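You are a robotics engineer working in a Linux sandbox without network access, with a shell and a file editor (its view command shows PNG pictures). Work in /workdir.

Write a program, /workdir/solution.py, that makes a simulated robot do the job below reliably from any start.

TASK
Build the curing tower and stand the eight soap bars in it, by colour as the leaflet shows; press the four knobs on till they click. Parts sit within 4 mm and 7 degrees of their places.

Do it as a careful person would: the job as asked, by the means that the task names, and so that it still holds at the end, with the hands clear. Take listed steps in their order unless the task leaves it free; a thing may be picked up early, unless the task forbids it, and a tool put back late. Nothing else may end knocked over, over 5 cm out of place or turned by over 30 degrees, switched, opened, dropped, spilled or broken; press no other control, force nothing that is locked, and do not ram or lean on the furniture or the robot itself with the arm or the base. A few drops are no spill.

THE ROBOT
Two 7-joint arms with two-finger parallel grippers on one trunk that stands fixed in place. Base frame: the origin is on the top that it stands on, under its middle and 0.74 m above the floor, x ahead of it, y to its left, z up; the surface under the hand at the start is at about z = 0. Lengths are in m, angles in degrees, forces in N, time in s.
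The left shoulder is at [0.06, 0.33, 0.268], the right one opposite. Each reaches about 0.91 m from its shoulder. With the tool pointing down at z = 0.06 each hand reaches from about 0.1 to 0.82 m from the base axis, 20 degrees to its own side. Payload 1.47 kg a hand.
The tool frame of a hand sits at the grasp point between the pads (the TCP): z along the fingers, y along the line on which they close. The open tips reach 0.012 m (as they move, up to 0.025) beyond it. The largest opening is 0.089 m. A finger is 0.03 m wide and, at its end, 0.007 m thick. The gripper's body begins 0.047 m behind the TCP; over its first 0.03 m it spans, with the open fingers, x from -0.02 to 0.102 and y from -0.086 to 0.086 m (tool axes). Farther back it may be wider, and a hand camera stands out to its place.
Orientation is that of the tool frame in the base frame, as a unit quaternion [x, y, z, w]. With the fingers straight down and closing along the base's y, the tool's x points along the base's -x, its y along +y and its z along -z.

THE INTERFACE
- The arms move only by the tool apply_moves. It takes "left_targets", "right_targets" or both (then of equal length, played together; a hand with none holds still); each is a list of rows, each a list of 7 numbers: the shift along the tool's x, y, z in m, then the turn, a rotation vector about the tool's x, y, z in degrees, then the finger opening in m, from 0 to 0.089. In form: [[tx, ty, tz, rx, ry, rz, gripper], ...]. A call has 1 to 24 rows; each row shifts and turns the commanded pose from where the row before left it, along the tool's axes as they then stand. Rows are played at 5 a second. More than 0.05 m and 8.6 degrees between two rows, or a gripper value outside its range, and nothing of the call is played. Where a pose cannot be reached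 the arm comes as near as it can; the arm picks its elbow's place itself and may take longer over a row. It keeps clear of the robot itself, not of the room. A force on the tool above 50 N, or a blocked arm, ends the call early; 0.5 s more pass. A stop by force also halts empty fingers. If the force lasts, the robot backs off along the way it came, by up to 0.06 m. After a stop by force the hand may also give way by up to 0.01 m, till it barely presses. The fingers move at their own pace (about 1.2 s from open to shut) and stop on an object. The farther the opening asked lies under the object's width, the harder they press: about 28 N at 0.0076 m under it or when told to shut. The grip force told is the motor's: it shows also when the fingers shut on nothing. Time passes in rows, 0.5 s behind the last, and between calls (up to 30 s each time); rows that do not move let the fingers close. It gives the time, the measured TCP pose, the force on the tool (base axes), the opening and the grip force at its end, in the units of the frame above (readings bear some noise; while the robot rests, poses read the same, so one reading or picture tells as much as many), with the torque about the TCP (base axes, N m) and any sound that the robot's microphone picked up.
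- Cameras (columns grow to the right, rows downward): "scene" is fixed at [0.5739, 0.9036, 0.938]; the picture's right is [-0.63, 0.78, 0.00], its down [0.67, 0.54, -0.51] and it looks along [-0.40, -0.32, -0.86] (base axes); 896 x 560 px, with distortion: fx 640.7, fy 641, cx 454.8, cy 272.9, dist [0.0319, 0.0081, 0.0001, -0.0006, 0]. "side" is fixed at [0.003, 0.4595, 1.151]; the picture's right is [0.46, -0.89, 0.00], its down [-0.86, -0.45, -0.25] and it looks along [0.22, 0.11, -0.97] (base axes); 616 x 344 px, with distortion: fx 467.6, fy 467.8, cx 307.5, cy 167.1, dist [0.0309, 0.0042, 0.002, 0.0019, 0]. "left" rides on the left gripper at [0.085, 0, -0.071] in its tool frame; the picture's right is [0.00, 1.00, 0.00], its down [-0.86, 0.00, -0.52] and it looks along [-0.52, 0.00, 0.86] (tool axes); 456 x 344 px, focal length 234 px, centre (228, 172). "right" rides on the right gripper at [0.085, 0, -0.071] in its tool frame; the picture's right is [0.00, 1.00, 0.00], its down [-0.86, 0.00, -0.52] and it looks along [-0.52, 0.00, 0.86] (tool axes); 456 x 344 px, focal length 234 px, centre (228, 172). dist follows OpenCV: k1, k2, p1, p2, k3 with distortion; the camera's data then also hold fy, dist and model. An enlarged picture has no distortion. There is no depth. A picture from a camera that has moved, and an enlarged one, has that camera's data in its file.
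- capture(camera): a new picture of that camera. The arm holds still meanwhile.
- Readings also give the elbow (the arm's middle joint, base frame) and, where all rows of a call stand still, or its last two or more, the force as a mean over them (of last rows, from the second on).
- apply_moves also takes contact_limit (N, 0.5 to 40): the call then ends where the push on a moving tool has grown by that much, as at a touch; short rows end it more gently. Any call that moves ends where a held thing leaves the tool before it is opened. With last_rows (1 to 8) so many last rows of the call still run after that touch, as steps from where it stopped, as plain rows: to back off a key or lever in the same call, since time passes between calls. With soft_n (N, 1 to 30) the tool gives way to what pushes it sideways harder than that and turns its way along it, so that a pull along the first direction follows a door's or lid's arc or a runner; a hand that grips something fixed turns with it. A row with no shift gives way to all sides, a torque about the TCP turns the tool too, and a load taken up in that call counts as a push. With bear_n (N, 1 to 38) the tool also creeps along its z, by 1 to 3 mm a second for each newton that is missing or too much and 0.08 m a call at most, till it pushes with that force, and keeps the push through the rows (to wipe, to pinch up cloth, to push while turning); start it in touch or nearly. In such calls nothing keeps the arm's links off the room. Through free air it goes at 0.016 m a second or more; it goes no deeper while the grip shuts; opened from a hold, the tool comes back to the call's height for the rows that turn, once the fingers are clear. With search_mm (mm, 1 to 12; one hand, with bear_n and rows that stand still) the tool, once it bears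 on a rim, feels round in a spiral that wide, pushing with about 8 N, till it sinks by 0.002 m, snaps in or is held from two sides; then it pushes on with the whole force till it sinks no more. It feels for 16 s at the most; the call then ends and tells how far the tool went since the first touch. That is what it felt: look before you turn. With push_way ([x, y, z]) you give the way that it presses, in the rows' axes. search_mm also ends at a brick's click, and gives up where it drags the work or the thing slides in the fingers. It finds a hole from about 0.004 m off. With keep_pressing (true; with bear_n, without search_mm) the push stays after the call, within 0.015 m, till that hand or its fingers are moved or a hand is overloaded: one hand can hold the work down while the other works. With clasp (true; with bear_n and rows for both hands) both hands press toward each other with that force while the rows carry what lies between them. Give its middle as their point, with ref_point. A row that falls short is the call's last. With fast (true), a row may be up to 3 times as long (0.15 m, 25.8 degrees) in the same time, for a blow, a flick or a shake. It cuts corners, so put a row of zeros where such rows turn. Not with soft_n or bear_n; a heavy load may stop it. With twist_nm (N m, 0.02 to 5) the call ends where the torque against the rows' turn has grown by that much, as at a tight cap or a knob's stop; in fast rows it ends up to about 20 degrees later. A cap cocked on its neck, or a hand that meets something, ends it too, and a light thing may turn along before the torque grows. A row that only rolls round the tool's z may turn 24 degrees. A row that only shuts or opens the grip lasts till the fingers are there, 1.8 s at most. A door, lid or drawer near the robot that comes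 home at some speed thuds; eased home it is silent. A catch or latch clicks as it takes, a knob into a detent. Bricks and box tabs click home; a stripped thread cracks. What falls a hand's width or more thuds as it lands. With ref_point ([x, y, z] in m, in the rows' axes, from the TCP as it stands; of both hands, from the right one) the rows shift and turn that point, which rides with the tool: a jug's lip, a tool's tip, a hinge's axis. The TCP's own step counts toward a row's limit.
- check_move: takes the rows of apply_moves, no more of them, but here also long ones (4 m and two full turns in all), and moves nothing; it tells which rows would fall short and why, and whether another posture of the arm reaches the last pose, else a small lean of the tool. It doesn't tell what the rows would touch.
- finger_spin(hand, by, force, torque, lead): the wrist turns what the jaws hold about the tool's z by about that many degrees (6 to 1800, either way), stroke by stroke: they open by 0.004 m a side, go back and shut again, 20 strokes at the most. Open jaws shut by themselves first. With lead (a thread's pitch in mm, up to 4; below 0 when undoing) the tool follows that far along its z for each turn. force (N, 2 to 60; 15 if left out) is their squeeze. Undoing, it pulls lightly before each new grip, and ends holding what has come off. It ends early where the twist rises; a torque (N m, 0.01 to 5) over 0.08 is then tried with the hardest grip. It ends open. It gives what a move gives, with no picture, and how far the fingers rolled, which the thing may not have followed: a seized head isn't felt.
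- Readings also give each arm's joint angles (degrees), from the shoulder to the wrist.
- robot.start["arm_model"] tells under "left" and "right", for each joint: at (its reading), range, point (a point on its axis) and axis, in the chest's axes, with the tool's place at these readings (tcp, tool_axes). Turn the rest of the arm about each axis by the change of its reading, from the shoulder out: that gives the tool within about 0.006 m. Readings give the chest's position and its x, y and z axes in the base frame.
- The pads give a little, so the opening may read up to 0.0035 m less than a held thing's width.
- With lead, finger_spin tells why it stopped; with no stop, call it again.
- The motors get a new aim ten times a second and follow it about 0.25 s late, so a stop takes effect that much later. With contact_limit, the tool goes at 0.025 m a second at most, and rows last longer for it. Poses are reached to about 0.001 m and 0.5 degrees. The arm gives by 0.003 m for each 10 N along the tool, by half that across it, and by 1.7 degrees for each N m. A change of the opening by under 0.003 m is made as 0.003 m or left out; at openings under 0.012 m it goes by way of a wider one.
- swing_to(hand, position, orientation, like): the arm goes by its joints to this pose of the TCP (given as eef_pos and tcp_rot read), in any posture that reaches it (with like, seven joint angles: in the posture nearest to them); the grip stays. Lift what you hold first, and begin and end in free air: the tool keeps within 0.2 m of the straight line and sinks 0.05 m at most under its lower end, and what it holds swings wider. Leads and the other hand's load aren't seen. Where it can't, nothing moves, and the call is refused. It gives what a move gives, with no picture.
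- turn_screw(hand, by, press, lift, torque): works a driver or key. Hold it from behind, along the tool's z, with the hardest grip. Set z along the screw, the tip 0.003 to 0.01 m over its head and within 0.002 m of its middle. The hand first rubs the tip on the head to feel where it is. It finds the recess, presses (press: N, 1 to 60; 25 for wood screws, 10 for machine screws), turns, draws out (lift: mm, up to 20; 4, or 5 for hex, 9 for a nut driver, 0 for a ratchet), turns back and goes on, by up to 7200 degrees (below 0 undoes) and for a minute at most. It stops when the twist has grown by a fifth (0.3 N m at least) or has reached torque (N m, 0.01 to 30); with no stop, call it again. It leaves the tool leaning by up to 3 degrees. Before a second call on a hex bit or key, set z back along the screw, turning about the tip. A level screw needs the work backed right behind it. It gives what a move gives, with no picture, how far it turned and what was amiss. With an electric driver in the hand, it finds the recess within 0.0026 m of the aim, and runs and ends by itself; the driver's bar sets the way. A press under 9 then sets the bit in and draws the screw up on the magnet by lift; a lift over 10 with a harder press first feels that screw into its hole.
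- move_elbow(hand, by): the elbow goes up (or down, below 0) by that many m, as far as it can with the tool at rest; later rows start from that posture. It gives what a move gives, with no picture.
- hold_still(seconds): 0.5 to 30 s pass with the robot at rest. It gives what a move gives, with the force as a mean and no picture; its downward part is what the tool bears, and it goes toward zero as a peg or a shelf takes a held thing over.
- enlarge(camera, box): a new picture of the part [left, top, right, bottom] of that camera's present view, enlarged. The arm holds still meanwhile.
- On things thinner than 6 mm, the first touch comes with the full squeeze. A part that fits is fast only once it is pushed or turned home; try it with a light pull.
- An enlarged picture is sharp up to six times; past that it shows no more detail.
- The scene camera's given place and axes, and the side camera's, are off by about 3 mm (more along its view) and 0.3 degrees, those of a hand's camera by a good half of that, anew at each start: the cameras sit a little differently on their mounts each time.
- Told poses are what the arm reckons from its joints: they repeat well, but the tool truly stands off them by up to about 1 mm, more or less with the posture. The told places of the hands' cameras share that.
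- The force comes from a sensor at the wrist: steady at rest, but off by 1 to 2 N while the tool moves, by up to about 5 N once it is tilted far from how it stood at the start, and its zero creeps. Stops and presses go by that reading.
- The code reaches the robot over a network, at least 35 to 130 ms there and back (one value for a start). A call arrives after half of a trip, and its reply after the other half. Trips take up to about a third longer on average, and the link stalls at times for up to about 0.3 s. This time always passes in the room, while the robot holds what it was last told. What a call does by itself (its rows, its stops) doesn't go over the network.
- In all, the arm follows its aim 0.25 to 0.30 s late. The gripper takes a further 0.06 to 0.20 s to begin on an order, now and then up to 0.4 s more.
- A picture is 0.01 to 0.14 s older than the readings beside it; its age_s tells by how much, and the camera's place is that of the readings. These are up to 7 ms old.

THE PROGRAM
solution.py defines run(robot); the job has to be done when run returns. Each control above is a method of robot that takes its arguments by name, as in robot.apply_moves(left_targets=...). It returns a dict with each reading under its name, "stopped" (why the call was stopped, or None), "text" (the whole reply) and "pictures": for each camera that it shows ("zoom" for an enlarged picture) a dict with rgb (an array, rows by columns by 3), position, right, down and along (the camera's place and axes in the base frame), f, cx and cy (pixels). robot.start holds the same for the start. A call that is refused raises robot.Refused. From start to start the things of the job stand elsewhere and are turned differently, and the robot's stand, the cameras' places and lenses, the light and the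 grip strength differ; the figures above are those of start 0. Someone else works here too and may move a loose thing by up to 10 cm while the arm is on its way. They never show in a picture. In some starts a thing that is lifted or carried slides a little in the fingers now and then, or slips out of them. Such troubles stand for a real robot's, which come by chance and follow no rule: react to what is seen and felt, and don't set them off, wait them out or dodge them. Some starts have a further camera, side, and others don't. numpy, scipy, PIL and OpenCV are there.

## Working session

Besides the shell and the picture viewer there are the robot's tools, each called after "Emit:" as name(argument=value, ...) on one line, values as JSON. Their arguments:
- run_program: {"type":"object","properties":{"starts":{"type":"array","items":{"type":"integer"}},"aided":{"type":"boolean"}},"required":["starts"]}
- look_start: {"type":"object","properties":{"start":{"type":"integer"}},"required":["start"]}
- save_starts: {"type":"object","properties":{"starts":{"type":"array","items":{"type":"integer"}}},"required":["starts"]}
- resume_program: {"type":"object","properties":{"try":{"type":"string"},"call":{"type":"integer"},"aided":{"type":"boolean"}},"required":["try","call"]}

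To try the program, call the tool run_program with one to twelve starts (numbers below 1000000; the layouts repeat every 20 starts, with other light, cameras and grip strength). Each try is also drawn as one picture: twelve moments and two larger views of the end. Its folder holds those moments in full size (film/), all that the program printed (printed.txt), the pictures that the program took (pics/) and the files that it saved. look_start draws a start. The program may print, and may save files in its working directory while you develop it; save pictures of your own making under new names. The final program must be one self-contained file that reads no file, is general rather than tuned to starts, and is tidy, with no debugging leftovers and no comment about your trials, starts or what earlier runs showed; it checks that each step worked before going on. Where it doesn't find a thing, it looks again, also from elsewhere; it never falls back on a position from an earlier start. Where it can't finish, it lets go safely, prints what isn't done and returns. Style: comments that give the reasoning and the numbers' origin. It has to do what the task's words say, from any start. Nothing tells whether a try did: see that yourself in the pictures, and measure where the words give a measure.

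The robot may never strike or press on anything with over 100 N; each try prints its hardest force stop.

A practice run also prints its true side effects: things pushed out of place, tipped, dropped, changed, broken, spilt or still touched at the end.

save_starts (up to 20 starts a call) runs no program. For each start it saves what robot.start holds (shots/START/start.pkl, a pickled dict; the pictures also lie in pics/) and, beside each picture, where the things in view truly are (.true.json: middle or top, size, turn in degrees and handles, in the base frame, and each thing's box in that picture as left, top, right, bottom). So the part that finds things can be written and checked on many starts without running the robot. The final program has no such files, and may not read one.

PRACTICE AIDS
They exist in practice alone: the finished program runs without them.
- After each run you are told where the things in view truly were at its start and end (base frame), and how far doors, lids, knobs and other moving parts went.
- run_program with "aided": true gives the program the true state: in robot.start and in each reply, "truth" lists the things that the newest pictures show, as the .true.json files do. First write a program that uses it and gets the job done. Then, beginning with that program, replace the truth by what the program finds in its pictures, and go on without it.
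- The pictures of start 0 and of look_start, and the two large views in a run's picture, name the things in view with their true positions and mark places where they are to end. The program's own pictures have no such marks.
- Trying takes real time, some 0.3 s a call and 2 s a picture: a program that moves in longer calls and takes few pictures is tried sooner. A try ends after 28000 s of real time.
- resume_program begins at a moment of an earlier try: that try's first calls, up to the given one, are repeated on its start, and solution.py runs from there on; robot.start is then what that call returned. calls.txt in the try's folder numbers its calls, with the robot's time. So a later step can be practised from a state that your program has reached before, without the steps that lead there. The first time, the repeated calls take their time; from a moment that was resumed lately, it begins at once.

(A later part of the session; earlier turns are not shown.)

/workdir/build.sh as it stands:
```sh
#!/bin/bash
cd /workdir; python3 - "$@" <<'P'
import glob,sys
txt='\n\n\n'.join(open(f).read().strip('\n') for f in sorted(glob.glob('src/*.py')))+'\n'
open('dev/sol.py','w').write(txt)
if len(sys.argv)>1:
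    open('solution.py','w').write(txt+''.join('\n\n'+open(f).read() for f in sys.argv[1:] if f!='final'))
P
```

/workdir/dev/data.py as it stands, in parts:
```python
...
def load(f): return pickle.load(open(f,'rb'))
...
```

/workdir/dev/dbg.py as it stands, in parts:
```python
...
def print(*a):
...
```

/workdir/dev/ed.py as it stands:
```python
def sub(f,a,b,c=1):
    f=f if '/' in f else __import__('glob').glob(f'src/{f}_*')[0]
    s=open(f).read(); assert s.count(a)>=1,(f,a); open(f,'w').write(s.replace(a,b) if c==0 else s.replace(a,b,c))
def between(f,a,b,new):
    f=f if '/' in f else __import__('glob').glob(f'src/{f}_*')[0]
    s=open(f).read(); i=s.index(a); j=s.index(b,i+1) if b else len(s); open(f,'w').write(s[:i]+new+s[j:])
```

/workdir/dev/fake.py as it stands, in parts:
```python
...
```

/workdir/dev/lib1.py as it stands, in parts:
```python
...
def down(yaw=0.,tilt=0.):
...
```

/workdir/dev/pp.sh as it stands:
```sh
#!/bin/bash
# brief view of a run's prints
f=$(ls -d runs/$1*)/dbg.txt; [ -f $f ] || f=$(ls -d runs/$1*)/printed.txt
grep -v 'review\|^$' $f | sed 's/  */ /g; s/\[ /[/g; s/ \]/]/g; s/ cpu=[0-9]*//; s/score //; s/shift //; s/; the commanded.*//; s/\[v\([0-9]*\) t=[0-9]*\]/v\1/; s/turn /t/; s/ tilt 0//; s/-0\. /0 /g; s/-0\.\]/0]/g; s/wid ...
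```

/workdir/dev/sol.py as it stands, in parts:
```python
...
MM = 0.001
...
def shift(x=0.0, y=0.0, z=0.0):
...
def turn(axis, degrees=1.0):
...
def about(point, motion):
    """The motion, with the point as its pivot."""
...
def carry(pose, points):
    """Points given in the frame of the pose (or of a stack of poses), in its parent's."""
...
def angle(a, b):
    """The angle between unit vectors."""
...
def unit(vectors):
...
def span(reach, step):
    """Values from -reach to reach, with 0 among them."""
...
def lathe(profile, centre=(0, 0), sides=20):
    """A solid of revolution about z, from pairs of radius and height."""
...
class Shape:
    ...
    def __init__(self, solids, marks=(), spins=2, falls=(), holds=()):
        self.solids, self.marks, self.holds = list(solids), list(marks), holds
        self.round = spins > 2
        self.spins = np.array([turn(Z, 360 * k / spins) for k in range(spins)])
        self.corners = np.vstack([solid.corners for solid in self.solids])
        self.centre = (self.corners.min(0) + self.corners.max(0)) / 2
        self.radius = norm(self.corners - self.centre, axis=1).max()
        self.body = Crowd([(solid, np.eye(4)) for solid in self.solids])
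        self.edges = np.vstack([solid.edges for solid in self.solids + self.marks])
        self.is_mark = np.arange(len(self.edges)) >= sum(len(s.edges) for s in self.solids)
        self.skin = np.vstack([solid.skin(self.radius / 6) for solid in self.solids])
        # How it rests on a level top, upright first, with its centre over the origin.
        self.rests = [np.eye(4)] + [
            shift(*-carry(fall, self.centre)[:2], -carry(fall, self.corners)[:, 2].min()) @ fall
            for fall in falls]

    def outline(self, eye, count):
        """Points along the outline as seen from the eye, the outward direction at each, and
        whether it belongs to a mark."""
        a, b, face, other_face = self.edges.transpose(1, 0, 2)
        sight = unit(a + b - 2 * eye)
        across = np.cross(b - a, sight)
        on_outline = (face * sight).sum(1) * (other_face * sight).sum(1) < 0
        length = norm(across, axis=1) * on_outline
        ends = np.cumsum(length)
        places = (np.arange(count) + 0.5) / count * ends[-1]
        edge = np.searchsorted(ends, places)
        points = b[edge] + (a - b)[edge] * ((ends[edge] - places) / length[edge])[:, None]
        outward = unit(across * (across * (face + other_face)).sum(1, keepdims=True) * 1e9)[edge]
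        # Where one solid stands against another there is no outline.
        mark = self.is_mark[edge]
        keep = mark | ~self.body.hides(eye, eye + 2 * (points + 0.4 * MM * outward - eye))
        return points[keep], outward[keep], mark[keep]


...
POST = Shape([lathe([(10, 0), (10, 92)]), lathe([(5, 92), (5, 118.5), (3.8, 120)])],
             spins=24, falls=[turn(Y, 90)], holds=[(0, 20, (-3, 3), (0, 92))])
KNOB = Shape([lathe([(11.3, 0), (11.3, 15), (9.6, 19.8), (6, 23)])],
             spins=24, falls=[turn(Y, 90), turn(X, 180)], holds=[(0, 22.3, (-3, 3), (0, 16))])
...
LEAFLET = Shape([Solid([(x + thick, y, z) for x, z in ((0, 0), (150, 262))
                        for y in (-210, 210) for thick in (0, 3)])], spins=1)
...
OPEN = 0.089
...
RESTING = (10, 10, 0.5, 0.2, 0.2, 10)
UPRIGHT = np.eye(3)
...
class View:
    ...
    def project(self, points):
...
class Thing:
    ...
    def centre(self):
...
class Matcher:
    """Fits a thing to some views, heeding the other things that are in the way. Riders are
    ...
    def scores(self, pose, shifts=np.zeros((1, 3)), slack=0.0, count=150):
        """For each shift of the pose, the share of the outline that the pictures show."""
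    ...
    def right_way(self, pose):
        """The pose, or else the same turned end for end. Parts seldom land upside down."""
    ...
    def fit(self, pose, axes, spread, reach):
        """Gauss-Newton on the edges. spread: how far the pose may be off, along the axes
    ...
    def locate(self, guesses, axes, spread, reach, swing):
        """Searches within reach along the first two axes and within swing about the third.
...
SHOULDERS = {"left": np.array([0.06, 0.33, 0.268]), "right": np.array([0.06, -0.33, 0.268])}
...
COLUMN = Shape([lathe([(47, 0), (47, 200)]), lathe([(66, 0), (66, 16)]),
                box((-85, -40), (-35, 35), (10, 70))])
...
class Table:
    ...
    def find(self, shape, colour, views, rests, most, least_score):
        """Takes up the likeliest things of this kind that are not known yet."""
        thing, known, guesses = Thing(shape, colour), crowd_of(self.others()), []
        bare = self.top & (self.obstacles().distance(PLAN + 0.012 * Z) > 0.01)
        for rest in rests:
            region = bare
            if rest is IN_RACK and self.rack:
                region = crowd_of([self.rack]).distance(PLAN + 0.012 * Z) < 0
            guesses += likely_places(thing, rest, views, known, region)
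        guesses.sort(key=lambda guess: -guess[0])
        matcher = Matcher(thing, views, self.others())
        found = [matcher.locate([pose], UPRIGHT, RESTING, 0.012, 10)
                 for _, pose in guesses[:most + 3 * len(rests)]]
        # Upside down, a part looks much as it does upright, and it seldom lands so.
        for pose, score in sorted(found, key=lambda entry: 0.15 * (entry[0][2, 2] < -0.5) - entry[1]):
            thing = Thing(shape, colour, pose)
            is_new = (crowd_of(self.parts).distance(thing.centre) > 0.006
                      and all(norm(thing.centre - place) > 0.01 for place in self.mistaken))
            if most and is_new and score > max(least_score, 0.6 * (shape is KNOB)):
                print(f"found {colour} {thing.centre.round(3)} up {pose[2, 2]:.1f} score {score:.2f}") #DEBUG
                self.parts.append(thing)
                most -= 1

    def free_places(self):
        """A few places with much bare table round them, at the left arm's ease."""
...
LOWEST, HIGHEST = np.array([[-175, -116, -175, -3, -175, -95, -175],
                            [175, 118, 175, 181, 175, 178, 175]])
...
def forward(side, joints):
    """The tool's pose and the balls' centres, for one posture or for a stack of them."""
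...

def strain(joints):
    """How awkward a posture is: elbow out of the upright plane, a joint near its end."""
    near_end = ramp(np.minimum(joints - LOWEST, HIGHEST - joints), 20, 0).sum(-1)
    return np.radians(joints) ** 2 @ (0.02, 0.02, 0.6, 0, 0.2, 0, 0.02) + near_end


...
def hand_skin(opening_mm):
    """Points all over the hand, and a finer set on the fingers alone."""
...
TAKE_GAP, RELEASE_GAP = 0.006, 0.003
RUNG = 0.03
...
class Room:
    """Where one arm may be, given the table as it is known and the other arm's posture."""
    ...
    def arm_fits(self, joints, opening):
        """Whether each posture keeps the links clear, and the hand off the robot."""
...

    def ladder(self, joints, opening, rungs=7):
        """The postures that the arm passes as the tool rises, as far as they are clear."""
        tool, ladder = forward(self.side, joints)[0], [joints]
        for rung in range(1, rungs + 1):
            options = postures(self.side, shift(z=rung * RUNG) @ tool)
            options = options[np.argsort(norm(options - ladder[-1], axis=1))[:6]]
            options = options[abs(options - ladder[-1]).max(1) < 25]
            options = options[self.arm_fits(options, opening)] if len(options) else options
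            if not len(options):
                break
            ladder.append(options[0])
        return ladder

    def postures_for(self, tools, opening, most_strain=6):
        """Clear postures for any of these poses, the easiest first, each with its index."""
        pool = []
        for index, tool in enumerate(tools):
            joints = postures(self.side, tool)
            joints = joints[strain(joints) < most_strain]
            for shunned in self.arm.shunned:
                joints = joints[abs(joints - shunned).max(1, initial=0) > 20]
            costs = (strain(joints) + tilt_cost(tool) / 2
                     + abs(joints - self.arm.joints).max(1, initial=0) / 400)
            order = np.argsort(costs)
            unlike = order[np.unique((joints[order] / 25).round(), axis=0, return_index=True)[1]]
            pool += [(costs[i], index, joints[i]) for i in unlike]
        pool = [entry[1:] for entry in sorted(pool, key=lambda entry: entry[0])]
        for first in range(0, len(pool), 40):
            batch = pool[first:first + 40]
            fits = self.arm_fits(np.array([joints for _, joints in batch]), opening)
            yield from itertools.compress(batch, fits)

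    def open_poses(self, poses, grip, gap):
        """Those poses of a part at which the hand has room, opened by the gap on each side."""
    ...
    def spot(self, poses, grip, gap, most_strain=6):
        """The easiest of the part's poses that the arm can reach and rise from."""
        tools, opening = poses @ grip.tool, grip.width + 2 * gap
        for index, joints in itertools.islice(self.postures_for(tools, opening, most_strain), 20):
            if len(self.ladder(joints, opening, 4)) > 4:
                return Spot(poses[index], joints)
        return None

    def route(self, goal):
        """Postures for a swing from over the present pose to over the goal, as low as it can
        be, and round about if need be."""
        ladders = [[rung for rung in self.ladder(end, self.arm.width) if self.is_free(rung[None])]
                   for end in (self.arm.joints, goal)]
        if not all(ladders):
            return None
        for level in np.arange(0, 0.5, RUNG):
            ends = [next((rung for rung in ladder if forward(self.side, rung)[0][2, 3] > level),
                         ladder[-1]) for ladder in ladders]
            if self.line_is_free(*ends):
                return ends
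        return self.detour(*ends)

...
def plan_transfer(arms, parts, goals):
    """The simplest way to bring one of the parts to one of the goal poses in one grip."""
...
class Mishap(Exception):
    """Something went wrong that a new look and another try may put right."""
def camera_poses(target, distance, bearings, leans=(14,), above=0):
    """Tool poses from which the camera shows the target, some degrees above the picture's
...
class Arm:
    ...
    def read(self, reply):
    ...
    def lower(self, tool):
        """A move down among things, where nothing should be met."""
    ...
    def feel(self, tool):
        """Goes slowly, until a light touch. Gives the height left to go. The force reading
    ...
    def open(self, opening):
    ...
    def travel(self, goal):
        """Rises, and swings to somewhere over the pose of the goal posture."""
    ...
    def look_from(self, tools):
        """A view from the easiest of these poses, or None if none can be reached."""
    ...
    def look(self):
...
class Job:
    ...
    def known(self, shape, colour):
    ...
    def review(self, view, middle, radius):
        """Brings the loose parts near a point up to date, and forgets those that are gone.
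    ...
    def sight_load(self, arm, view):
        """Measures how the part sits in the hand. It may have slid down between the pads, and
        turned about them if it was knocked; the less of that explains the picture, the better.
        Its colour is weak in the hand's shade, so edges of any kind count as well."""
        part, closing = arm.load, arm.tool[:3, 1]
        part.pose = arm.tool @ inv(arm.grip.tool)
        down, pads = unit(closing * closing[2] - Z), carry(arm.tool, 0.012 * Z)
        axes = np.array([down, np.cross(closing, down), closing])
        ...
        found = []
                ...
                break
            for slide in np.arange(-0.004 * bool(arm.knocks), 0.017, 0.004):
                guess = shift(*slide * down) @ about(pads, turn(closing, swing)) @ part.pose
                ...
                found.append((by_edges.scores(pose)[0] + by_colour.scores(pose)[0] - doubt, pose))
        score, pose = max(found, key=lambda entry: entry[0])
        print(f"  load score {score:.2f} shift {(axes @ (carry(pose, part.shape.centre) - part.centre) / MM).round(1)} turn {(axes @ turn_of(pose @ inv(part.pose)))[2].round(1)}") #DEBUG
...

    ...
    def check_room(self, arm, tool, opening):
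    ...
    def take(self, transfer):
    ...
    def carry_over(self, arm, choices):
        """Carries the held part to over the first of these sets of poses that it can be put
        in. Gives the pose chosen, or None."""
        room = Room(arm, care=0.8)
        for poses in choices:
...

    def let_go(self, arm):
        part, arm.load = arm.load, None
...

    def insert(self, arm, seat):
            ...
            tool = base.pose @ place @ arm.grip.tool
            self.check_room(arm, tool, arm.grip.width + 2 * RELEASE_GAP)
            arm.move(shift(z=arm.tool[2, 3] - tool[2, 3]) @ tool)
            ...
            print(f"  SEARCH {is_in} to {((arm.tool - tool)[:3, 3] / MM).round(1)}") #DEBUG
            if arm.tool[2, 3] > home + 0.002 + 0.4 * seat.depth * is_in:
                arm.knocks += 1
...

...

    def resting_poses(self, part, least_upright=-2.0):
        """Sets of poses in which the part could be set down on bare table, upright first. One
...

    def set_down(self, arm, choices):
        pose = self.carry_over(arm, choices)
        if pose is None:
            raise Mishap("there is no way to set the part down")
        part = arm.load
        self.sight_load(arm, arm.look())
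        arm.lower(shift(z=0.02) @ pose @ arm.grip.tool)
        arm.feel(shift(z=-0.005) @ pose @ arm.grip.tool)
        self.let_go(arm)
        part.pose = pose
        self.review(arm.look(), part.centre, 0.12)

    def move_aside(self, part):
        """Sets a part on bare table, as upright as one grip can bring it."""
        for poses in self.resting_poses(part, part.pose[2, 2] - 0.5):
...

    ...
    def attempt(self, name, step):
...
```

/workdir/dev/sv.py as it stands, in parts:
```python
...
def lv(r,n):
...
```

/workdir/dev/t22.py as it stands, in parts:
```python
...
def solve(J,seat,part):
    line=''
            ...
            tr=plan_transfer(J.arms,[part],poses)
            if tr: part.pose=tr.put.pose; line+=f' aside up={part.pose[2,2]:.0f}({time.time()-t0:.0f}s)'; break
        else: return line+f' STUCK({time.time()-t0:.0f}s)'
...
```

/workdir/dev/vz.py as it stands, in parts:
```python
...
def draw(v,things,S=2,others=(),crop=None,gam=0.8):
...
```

View /tmp/a.png

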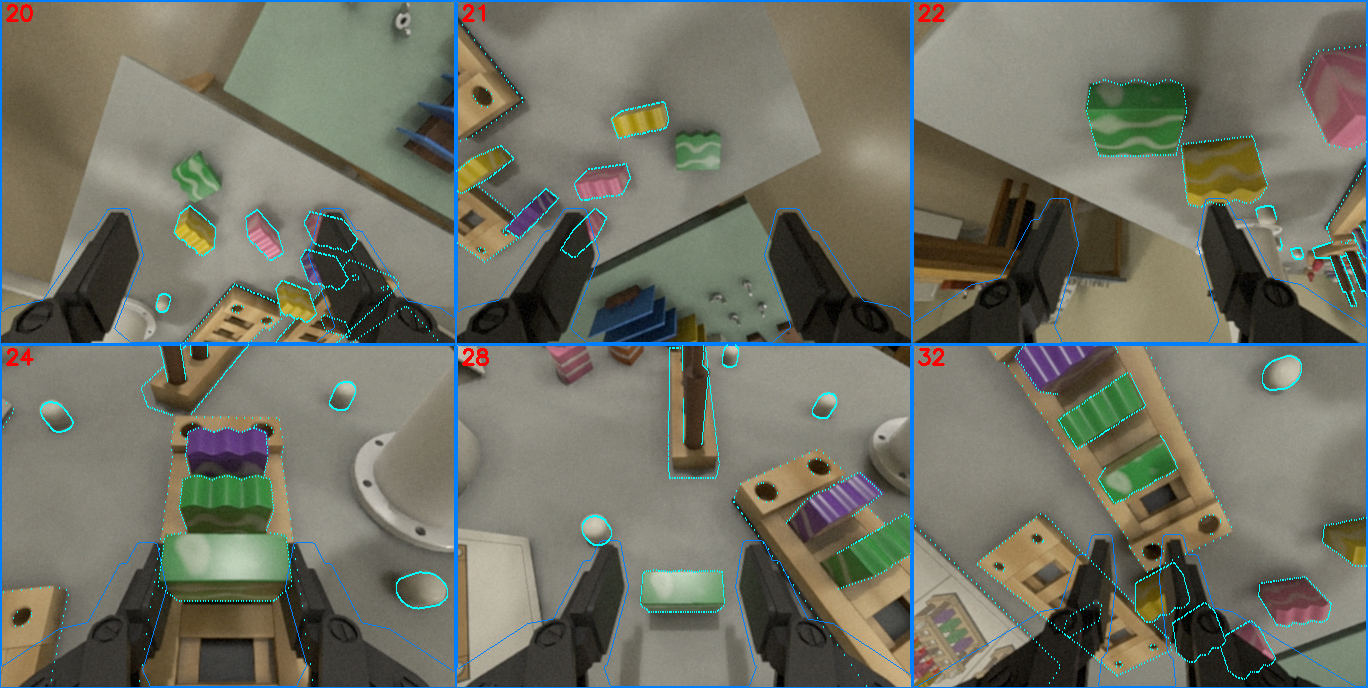

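```bash
cd /workdir; export OMP_NUM_THREADS=1; cat > /tmp/x.py <<'E'
import sys; sys.argv=['x']; __name__='x'
exec(open('dev/sv.py').read())
ims=[]
for r,n in (('018_start41',46),('018_start44',60),('018_start42',57),('018_start42',60),('018_start44',62),('018_start41',48),('018_start44',24),('018_start42',64)):
    v=lv(r,n); ks=[t for t in v.things if t.shape is KNOB and (abs(v.project(t.centre)-v.half)<v.half-25).all()]
    k=min(ks,key=lambda t:norm(t.centre-v.eye)); 
    if k is not v.load: k.pose=Matcher(k,[v],[]).locate([k.pose],UPRIGHT,RESTING,.008,0)[0]
    c=v.project(k.centre).astype(int); c=np.clip(c,30,[425,313]); im=draw(v,[k],6,[],crop=(c[0]-28,c[1]-28,c[0]+28,c[1]+28),gam=1); ims.append(im)
cv2.imwrite('/tmp/a.png',np.vstack([np.hstack(ims[:4]),np.hstack(ims[4:])]))
E
python3 /tmp/x.py; python3 -c "
import json,glob
for f in glob.glob('shots/3/pics/*scene*.true.json')[:1]:
    d=json.load(open(f)); d=d if isinstance(d,list) else d.get('things',d); print([o for o in d if 'knob' in str(o)][:1])"
```

```text
[{'name': 'post knob', 'centre': [0.259, 0.223, 0.012], 'size': [0.023, 0.023, 0.023], 'yaw': 54.0, 'tilt': 0, 'foot_top_z': [0.0, 0.023], 'box': [339, 275, 352, 289]}]Traceback (most recent call last):
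  File "/tmp/x.py", line 6, in <module>
    k=min(ks,key=lambda t:norm(t.centre-v.eye));
ValueError: min() iterable argument is empty
```

View /tmp/a.png

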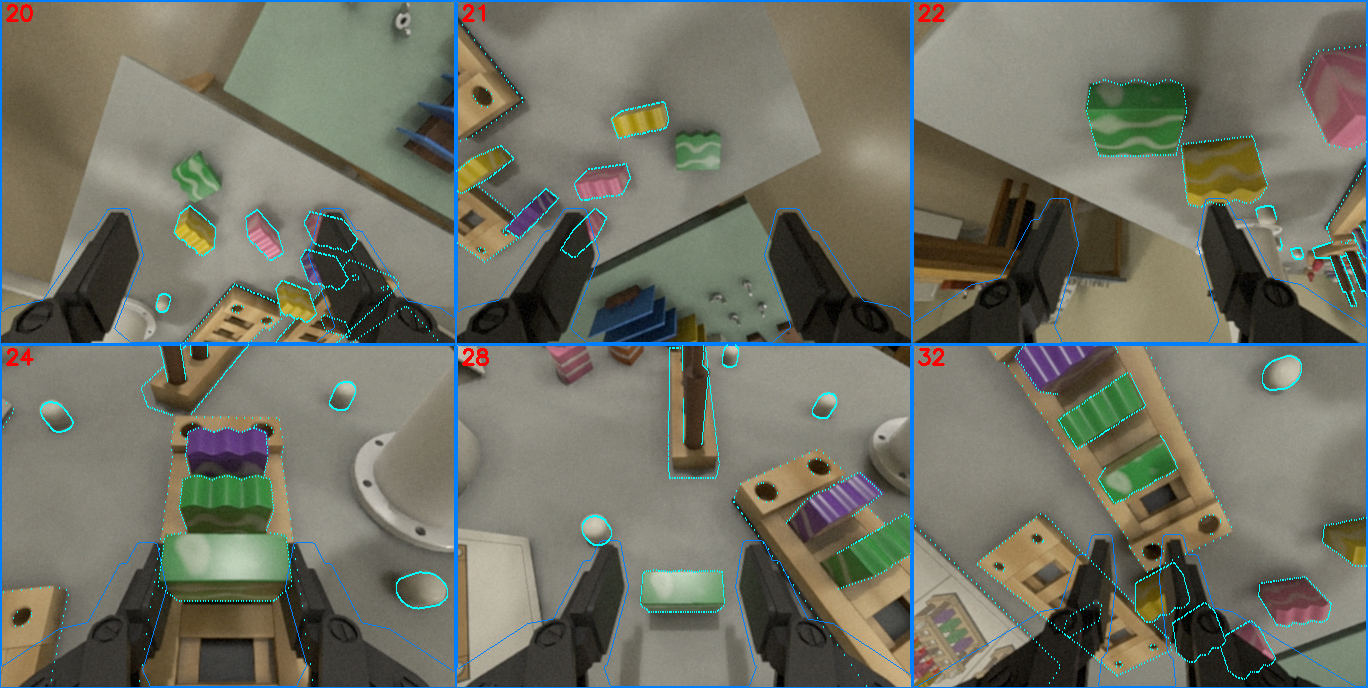

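```bash
cd /workdir; export OMP_NUM_THREADS=1; sed -i "s/('018_start42',57),('018_start42',60),/('018_start42',50),('018_start42',54),/; s/('018_start42',64)/('018_start41',47)/; s/    k=min(ks/    if not ks: ims.append(ims[0]*0); continue\n    k=min(ks/" /tmp/x.py; python3 /tmp/x.py
```

```text
(no output)
```

View /tmp/a.png

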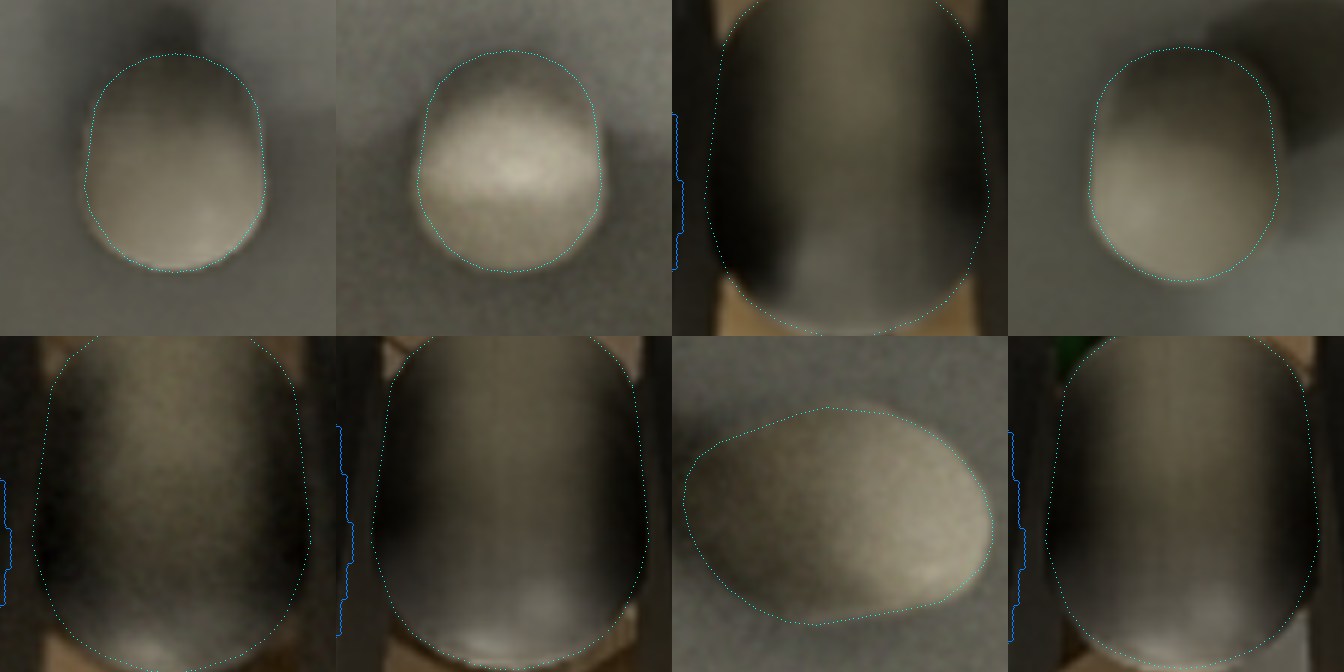

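```bash
cd /workdir; export OMP_NUM_THREADS=1; python3 - <<'P'
exec(open('dev/ed.py').read())
sub('f',"def strain(joints):",'''def raised(side, joints, height):
    """The nearest posture with the tool that much higher, by Newton's method, or None."""
    goal = shift(z=height) @ forward(side, joints)[0]
    for _ in range(5):
        tools = forward(side, joints + np.eye(8, 7, -1) / 10)[0]
        errors = np.c_[(goal - tools)[:, :3, 3],
                       Rotation.from_matrix((goal @ inv(tools))[:, :3, :3]).as_rotvec() / 5]
        if norm(errors[0]) < MM / 2:
            return joints if ((joints > LOWEST) & (joints < HIGHEST)).all() else None
        joints = joints - np.linalg.pinv(10 * (errors[1:] - errors[0]).T) @ errors[0]
    return None


def strain(joints):''')
between('g',"    def ladder(","    def postures_for(",'''    def ladder(self, joints, rungs=7):
        """The postures that the arm passes as the tool rises."""
        ladder = [joints]
        while len(ladder) <= rungs and (higher := raised(self.side, ladder[-1], RUNG)) is not None:
            ladder.append(higher)
        return np.array(ladder)

''')
sub('g',"""            if len(self.ladder(joints, opening, 4)) > 4:
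""","""            ladder = self.ladder(joints, 4)
            if len(ladder) > 4 and self.arm_fits(ladder, opening).all():
""")
sub('g',"self.ladder(end, self.arm.width) if","self.ladder(end) if")
sub('c',"lathe([(11.3, 0), (11.3, 15), (9.6, 19.8), (6, 23)])","lathe([(11.5, 0), (11.5, 15), (9.8, 19.8), (6, 23)])")
between('i',"            for slide in np.arange(-0.004","        score, pose = max(found",'''            # Less than 2 mm up or down is not to be told from this camera's place.
            for slide in np.arange(-0.004 * bool(arm.knocks), 0.017, 0.004).round(3):
                guess = shift(*slide * down) @ about(pads, turn(closing, swing)) @ part.pose
                spread = 1.5 if slide or swing else 0.1, 0.7, 0.2, 0.1, 0.1, 1 + abs(swing) / 4
                pose = by_edges.fit(guess, axes, spread, 0.002)
                doubt = 0.03 * bool(slide) + 10 * abs(slide) + 0.03 * abs(swing) ** 0.7
                found.append((by_edges.scores(pose)[0] + by_colour.scores(pose)[0] - doubt, pose))
''')
sub('i',"home + 0.002 + 0.4 * seat.depth * is_in","home + 0.003 + 0.25 * seat.depth * is_in")
between('i',"        room = Room(arm, care=0.8)","    def let_go(",'''        room, spare = Room(arm, care=0.8), shift(z=0.002)
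        for poses in choices:
            spot = room.spot(room.open_poses(spare @ poses, arm.grip, RELEASE_GAP), arm.grip, RELEASE_GAP)
            if spot:
                arm.travel(spot.joints)
                return inv(spare) @ spot.pose
        return None

''')
sub('i',"self.check_room(arm, tool, arm.grip.width + 2 * RELEASE_GAP)","self.check_room(arm, shift(z=0.002) @ tool, arm.grip.width + 2 * RELEASE_GAP)")
sub('i','''        pose = self.carry_over(arm, choices)
        if pose is None:
            raise Mishap("there is no way to set the part down")
        part = arm.load
''','''        part = arm.load
        # As a last resort the part goes down as it hangs, until it or the hand meets the table.
        lowest = min(carry(part.pose, part.shape.corners)[:, 2].min(),
                     carry(arm.tool, hand_skin(round(arm.width / MM))[1])[:, 2].min() - 0.003)
        as_it_hangs = (np.array([shift(*place) @ turn(Z, yaw) @ shift(*-part.centre[:2], -lowest) @ part.pose
                                 for yaw in range(0, 360, 30)]) for place in self.table.free_places())
        pose = self.carry_over(arm, itertools.chain(choices, as_it_hangs))
        if pose is None:
            raise Mishap("there is no way to set the part down")
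''')
# flips
sub('e',"""            thing = Thing(shape, colour, pose)
            is_new""","""            thing = Thing(shape, colour, matcher.right_way(pose) if len(rests) > 1 and most else pose)
            is_new""")
sub('e',"""        # Upside down, a part looks much as it does upright, and it seldom lands so.
        for pose, score in sorted(found, key=lambda entry: 0.15 * (entry[0][2, 2] < -0.5) - entry[1]):""","""        for pose, score in sorted(found, key=lambda entry: -entry[1]):""")
sub('e',"up {pose[2, 2]:.1f}","up {thing.pose[2, 2]:.1f}")
P
./build.sh dev/dbg.py; (timeout 500 python3 dev/t14.py $(seq 20 29) > /tmp/a.txt 2>&1 &  timeout 500 python3 dev/t14.py $(seq 30 39) > /tmp/b.txt 2>&1; wait); cat /tmp/a.txt /tmp/b.txt | grep -v ^found | sed 's/ ..:t[0-9]* / /g; s/ ..:t[0-9]* / /g; s/ ..:L / /g; s/ ..:L / /g' | cut -c1-330
```

```text
20: kn:[3s] kn:[3s] kn:t15[9s] kn:t23[10s] ye:t15L | 37s asked 0
21: pu:t30 | 16s asked 0
22: po:t15 kn:t15[9s] | 23s asked 0
23: po:t8 | 17s asked 0
24: kn:s2.4[18s] kn:t15s2.7[11s] | 41s asked 0
25: kn:[3s] kn:t8v1[4s] kn:t30[11s] pi:t15L ye:s2.5[5s] | 37s asked 0
26: pu:t15Ls2.5 kn:t23[10s] pi:t15L | 26s asked 0
27: pu:t15 kn:t8v2v1 kn:t23[71s] | 85s asked 0
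28: pu:t15 kn-none pi:t15L | 12s asked 0
29: kn:t8[3s] kn:t15[9s] kn:t30[8s] | 29s asked 0
30: pu:t30 kn:[3s] kn:t8[4s] kn:t8[3s] | 24s asked 0
31: pu:t15 kn:t15[6s] kn-none | 16s asked 0
32: pu:t30 kn:Rt15v2v3[r3s][9s] pi:t15L | 27s asked 0
33: pu:t15 kn:t15[13s] kn:t8!noroute!noroute[3s] ye:L | 28s asked 0
34: kn:t15v2v3[21s] kn:t15[13s] kn:t30[10s] | 54s asked 0
35: po:t15 kn:t23[8s] | 23s asked 0
36: po:t8 kn:t15[9s] | 24s asked 0
37: pu:t15 kn:Rt23v3v3[11s] pi:t15L | 26s asked 0
38: kn:t22[25s] kn:t22[14s] kn:FAIL[(0.064, 0.439)]->[0.018, 0.538][15s] | 63s asked 0
39: po:t8 kn:t23[3s] kn-none | 16s asked 0
```

```bash
cd /workdir; cat > dev/scn1.py <<'E'
def _build(self):
    self.attempt('survey',self.survey)
    self.seats=[s for s in self.seats if s.shape is POST][:1]+[s for s in self.seats if s.shape is KNOB][:1]
    self.missing=lambda: Counter({(KNOB,'white'):4})-Counter((p.shape,p.colour) for p in self.table.parts)
    knob=max(self.known(KNOB,'white'),key=lambda k:k.centre[0] if k.centre[0]<.41 else 0)
    for want in (0,-1):
        for poses in self.resting_poses(knob):
            if abs(poses[0][2,2]-want)<.1:
                t=plan_transfer(self.arms,[knob],poses)
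                if t:
                    def go(): self.take(t); self.set_down(t.arm,[poses])
                    self.attempt('flip',go); break
        print('flipped',want,knob.centre.round(3),knob in self.table.parts)
        a=self.arms[0]; a.open(OPEN)
        for b,d in ((0,.33),(120,.33),(240,.33),(150,.16)): a.look_from(camera_poses(knob.centre,d,b+span(60,20),(10,25)))
        p=self.arms[0].robot.enlarge(camera='left',box=[190,143,266,200])
Job.build=_build
E
./build.sh dev/dbg.py dev/scn1.py
```

```text
(no output)
```

Emit:
run_program(starts=[41], aided=true)

```text
start 41: the program ran to its end; ended at 116 s after 62 calls; force stops 0; side effects: none; picture: runs/019_start41/film.png
truly, at the start (base frame, m): tower base middle [0.213, 0.293, 0.017], turned -92.0 degrees; slatted shelf middle [0.375, 0.29, 0.019], turned 106.0 degrees; tower post middle [0.21, 0.114, 0.066], turned -82.0 degrees; tower post middle [0.217, 0.062, 0.066], turned -82.0 degrees; tower post middle [0.224, 0.011, 0.066], turned -82.0 degrees; tower post middle [0.231, -0.041, 0.066], turned -82.0 degrees; purple soap bar middle [0.003, 0.429, 0.024], turned 44.0 degrees; green soap bar middle [0.364, 0.49, 0.024], turned -72.0 degrees; green soap bar middle [0.061, 0.516, 0.024], turned 137.0 degrees; purple soap bar middle [0.321, 0.558, 0.024], turned -56.0 degrees; yellow soap bar middle [0.198, 0.49, 0.024], turned -83.0 degrees; pink soap bar middle [0.372, 0.638, 0.024], turned 66.0 degrees; pink soap bar middle [0.17, 0.549, 0.024], turned -73.0 degrees; yellow soap bar middle [0.279, 0.461, 0.024], turned -94.0 degrees; post knob middle [0.417, 0.117, 0.012], turned 23.0 degrees; post knob middle [0.295, -0.048, 0.012], turned 150.0 degrees
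truly, at the end (base frame, m): tower base middle [0.213, 0.293, 0.017], turned -92.0 degrees; slatted shelf middle [0.375, 0.29, 0.019], turned 106.0 degrees; tower post middle [0.21, 0.114, 0.066], turned -82.0 degrees; tower post middle [0.217, 0.062, 0.066], turned -82.0 degrees; tower post middle [0.224, 0.011, 0.066], turned -82.0 degrees; tower post middle [0.231, -0.041, 0.066], turned -82.0 degrees; purple soap bar middle [0.003, 0.429, 0.024], turned 44.0 degrees; green soap bar middle [0.364, 0.49, 0.024], turned -72.0 degrees; green soap bar middle [0.061, 0.516, 0.024], turned 137.0 degrees; purple soap bar middle [0.321, 0.558, 0.024], turned -56.0 degrees; yellow soap bar middle [0.198, 0.49, 0.024], turned -83.0 degrees; pink soap bar middle [0.372, 0.638, 0.024], turned 66.0 degrees; pink soap bar middle [0.17, 0.549, 0.024], turned -73.0 degrees; yellow soap bar middle [0.279, 0.461, 0.024], turned -94.0 degrees; post knob middle [0.417, 0.117, 0.012], turned 23.0 degrees; post knob middle [0.295, -0.048, 0.012], turned 150.0 degrees
flipped 0 [0.4   0.023 0.011] True
flipped -1 [0.4   0.023 0.011] True
Not done: post, knob
time 116 looks 12 cpu 37
```

```bash
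cd /workdir; export OMP_NUM_THREADS=1; python3 - <<'P'
exec(open('dev/ed.py').read())
between('c',"        # How it rests on a level top","    def outline(",'''        self.rests = [np.eye(4)] + [self.grounded(fall) for fall in falls]

    def grounded(self, pose):
        """The pose, shifted till the lowest corner is on the table and the centre over the origin."""
        return shift(*-carry(pose, self.centre)[:2], -carry(pose, self.corners)[:, 2].min()) @ pose

    def settled(self, pose):
        """How it comes to rest when it is let go in this pose on the table."""
        ups = [pose[:3, :3] @ (rest @ spin)[2, :3] for rest in self.rests for spin in self.spins]
        up = max(ups, key=lambda up: up[2])
        righted = turn(unit(np.cross(up, Z)), angle(up, Z)) @ pose
        return shift(*carry(pose, self.centre)[:2]) @ self.grounded(righted)

''')
between('i',"    def resting_poses(","    def move_aside(",'''    def spread_out(self, rest, shape):
        """For each free place, a set of poses in which a part could be set down in this way.
        One that lies is laid across the arm's reach, so that the hand can lean to either end."""
        for place in self.table.free_places():
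            yaws = range(0, 360, 30)
            if abs(rest[2, 2]) < 0.5:
                yaws = np.degrees(np.arctan2(*(place - SHOULDERS["left"])[1::-1])
                                  - np.arctan2(*rest[1::-1, 2])) + (60, 90, 120, -60, -90, -120)
            yield np.array([shift(*place) @ turn(Z, yaw) @ shape.grounded(rest) @ turn(Z, spin)
                            for yaw in yaws for spin in (0, 180)])

    def resting_poses(self, part, least_upright=-2.0):
        """Sets of poses in which the part could be set down on bare table, upright first."""
        rests = part.shape.rests
        if part.shape is KNOB:
            # It is too low for the fingers to turn it a full quarter, but from 25 degrees it
            # rocks onto its foot by itself.
            rests = [rests[0], turn(Y, 25), *rests[1:]]
        for rest in rests:
            if rest[2, 2] > least_upright:
                yield from self.spread_out(rest, part.shape)

    def set_down(self, arm, choices):
        part = arm.load
        # As a last resort the part goes down as it hangs, until it or the hand meets the table.
        gap = (carry(part.pose, part.shape.corners)[:, 2].min() + 0.003
               - carry(arm.tool, hand_skin(round(arm.width / MM))[1])[:, 2].min())
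        as_it_hangs = (shift(z=max(gap, 0)) @ poses[::2] for poses in self.spread_out(part.pose, part.shape))
        pose = self.carry_over(arm, itertools.chain(choices, as_it_hangs))
        if pose is None:
            raise Mishap("there is no way to set the part down")
        self.sight_load(arm, arm.look())
        arm.lower(shift(z=0.02) @ pose @ arm.grip.tool)
        arm.feel(shift(z=-0.005) @ pose @ arm.grip.tool)
        self.let_go(arm)
        part.pose = part.shape.settled(pose)
        if self.review(arm.look(), part.centre, 0.12):
            raise Mishap("the part did not stay where it was set down")

''')
sub('dev/t22.py',"part.pose=tr.put.pose;","part.pose=part.shape.settled(tr.put.pose);")
P
./build.sh dev/dbg.py dev/scn1.py; (timeout 280 python3 dev/t22.py 10 1 $(seq 20 27) > /tmp/a.txt 2>&1 &  timeout 280 python3 dev/t22.py 10 2 $(seq 20 27) > /tmp/b.txt 2>&1; wait); cat /tmp/a.txt /tmp/b.txt | grep -v ^found
```

```text
20 knob [0.33 0.36 0.01] [-1.  -0.1  0. ]  no(11s) aside up=0(36s) HOME(l 7s)
21 knob [ 0.34 -0.1   0.01] [0.8 0.5 0. ]  no(7s) STUCK(51s)
22 knob [0.32 0.18 0.01] [-0.6 -0.8  0. ]  no(7s) aside up=1(12s) HOME(l 1s)
23 knob [0.33 0.29 0.01] [0.8 0.7 0. ]  HOME(l 4s)
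24 knob [0.43 0.19 0.01] [-1. -0.  0.]  HOME(l 7s)
25 knob [ 0.37 -0.05  0.01] [-0.7  0.7  0. ]  no(5s) aside up=1(12s) HOME(l 1s)
26 knob [-0.04  0.25  0.01] [-0.2 -1.   0. ]  no(7s) aside up=1(10s) HOME(l 1s)
27 knob [0.39 0.2  0.01] [-0.4  0.9  0. ]  HOME(l 5s)
20 knob [0.33 0.36 0.01] [-0.  0. -1.]  no(1s) aside up=0(3s) no(8s) aside up=1(16s) HOME(l 1s)
21 knob [ 0.34 -0.1   0.01] [ 0. -0. -1.]  no(0s) aside up=0(4s) no(7s) aside up=1(16s) HOME(l 1s)
22 knob [0.32 0.18 0.01] [-0.  0. -1.]  no(0s) aside up=0(3s) HOME(l 6s)
23 knob [0.33 0.29 0.01] [ 0. -0. -1.]  no(0s) aside up=0(4s) HOME(l 5s)
24 knob [0.43 0.19 0.01] [-0.  0. -1.]  no(0s) aside up=0(3s) no(8s) aside up=1(14s) HOME(l 1s)
25 knob [ 0.37 -0.05  0.01] [ 0.  0. -1.]  no(0s) aside up=0(3s) no(6s) aside up=1(14s) HOME(l 1s)
26 knob [-0.04  0.25  0.01] [-0.  0. -1.]  no(0s) aside up=0(3s) no(5s) aside up=1(14s) HOME(l 1s)
27 knob [0.39 0.2  0.01] [ 0.  0. -1.]  no(0s) aside up=0(3s) HOME(l 5s)
```

```bash
cd /workdir; ls runs | tail -5; tail -20 solution.py | head -8; python3 -c "import ast;ast.parse(open('solution.py').read());print('ok')"
```

```text
018_start41
018_start42
018_start43
018_start44
019_start41
    _run(_R(robot)); print(f'time {Arm.time:.0f} looks {_n[0]} cpu {_tm.process_time():.0f}')


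def _build(self):
    self.attempt('survey',self.survey)
    self.seats=[s for s in self.seats if s.shape is POST][:1]+[s for s in self.seats if s.shape is KNOB][:1]
    self.missing=lambda: Counter({(KNOB,'white'):4})-Counter((p.shape,p.colour) for p in self.table.parts)
    knob=max(self.known(KNOB,'white'),key=lambda k:k.centre[0] if k.centre[0]<.41 else 0)
ok
```

```bash
cd /workdir
python3 - <<'P'
exec(open('dev/ed.py').read())
sub('dev/scn1.py',"""        for poses in self.resting_poses(knob):
            if abs(poses[0][2,2]-want)<.1:
""","""        for poses in self.spread_out(turn(Y,70) if want==0 else turn(X,180),KNOB):
            if 1:
""")
P
./build.sh dev/dbg.py dev/scn1.py
```

```text
(no output)
```

Emit:
run_program(starts=[41], aided=true)

```text
start 41: the program ran to its end; ended at 210 s after 107 calls; force stops 0; side effects: none; picture: runs/020_start41/film.png
truly, at the start (base frame, m): tower base middle [0.213, 0.293, 0.017], turned -92.0 degrees; slatted shelf middle [0.375, 0.29, 0.019], turned 106.0 degrees; tower post middle [0.21, 0.114, 0.066], turned -82.0 degrees; tower post middle [0.217, 0.062, 0.066], turned -82.0 degrees; tower post middle [0.224, 0.011, 0.066], turned -82.0 degrees; tower post middle [0.231, -0.041, 0.066], turned -82.0 degrees; purple soap bar middle [0.003, 0.429, 0.024], turned 44.0 degrees; green soap bar middle [0.364, 0.49, 0.024], turned -72.0 degrees; green soap bar middle [0.061, 0.516, 0.024], turned 137.0 degrees; purple soap bar middle [0.321, 0.558, 0.024], turned -56.0 degrees; yellow soap bar middle [0.198, 0.49, 0.024], turned -83.0 degrees; pink soap bar middle [0.372, 0.638, 0.024], turned 66.0 degrees; pink soap bar middle [0.17, 0.549, 0.024], turned -73.0 degrees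; yellow soap bar middle [0.279, 0.461, 0.024], turned -94.0 degrees; post knob middle [0.417, 0.117, 0.012], turned 23.0 degrees; post knob middle [0.295, -0.048, 0.012], turned 150.0 degrees
truly, at the end (base frame, m): tower base middle [0.213, 0.293, 0.017], turned -92.0 degrees; slatted shelf middle [0.375, 0.29, 0.019], turned 106.0 degrees; tower post middle [0.21, 0.114, 0.066], turned -82.0 degrees; tower post middle [0.217, 0.062, 0.066], turned -82.0 degrees; tower post middle [0.224, 0.011, 0.066], turned -82.0 degrees; tower post middle [0.231, -0.041, 0.066], turned -82.0 degrees; purple soap bar middle [0.003, 0.429, 0.024], turned 44.0 degrees; green soap bar middle [0.364, 0.49, 0.024], turned -72.0 degrees; green soap bar middle [0.061, 0.516, 0.024], turned 137.0 degrees; purple soap bar middle [0.321, 0.558, 0.024], turned -56.0 degrees; yellow soap bar middle [0.198, 0.49, 0.024], turned -83.0 degrees; pink soap bar middle [0.372, 0.638, 0.024], turned 66.0 degrees; pink soap bar middle [0.17, 0.549, 0.024], turned -73.0 degrees; yellow soap bar middle [0.279, 0.461, 0.024], turned -94.0 degrees; post knob middle [0.417, 0.117, 0.012], turned 23.0 degrees; post knob middle [0.295, -0.048, 0.012], turned 150.0 degrees
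flipped 0 [0.032 0.612 0.012] True
flipped -1 [0.339 0.047 0.011] True
Not done: post, knob
time 210 looks 18 cpu 52
```

```bash
cd /workdir; export OMP_NUM_THREADS=1; dev/pp.sh 020_start41 | tail -3; grep review runs/020_start41/dbg.txt | awk '$3=="0.00"'; cat > dev/crop.py <<'E'
# usage: crop.py run colour half n n ...   crops round the part of that colour nearest the picture's middle
import sys; N=sys.argv[1:]; sys.argv=['x']; __name__='x'
exec(open('dev/sv.py').read())
ims=[]; h=int(N[2])
for n in N[3:]:
    v=lv(N[0],int(n)); k=min([t for t in v.things if t.colour==N[1] and t.shape not in(COLUMN,LEAFLET)],key=lambda t:norm(v.project(t.centre)-v.half)+1e3*((t.centre-v.eye)@v.pose[:3,2]<0))
    c=np.clip(v.project(k.centre).astype(int),h,[456-h,344-h]); im=draw(v,[k],6,[],crop=(c[0]-h,c[1]-h,c[0]+h,c[1]+h),gam=.9); im=cv2.resize(im,(260,260),interpolation=cv2.INTER_AREA); cv2.putText(im,n,(5,20),0,.7,(0,0,255),2); ims.append(im)
while len(ims)%5: ims.append(ims[0]*0)
cv2.imwrite('/tmp/a.png',np.vstack([np.hstack(ims[i:i+5]) for i in range(0,len(ims),5)]))
E
python3 dev/crop.py 020_start41 white 30 8 9 10 11 12 13 14 15 16 17 18
```

```text
flipped -1 [0.339 0.047 0.011] True v16 | v17 | v18 |
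Not done: post, knob
time 210 looks 18 cpu 52
  review white 0.00 share 1.00 score 0.98 moved [-0.1  1.9]
  review white 0.00 share 1.00 score 0.53 moved [1.1 2.8]
  review white 0.00 share 1.00 score 0.51 moved [-0.3 -0.1]
  review white 0.00 share 1.00 score 0.96 moved [ 0.5 -0.2]
```

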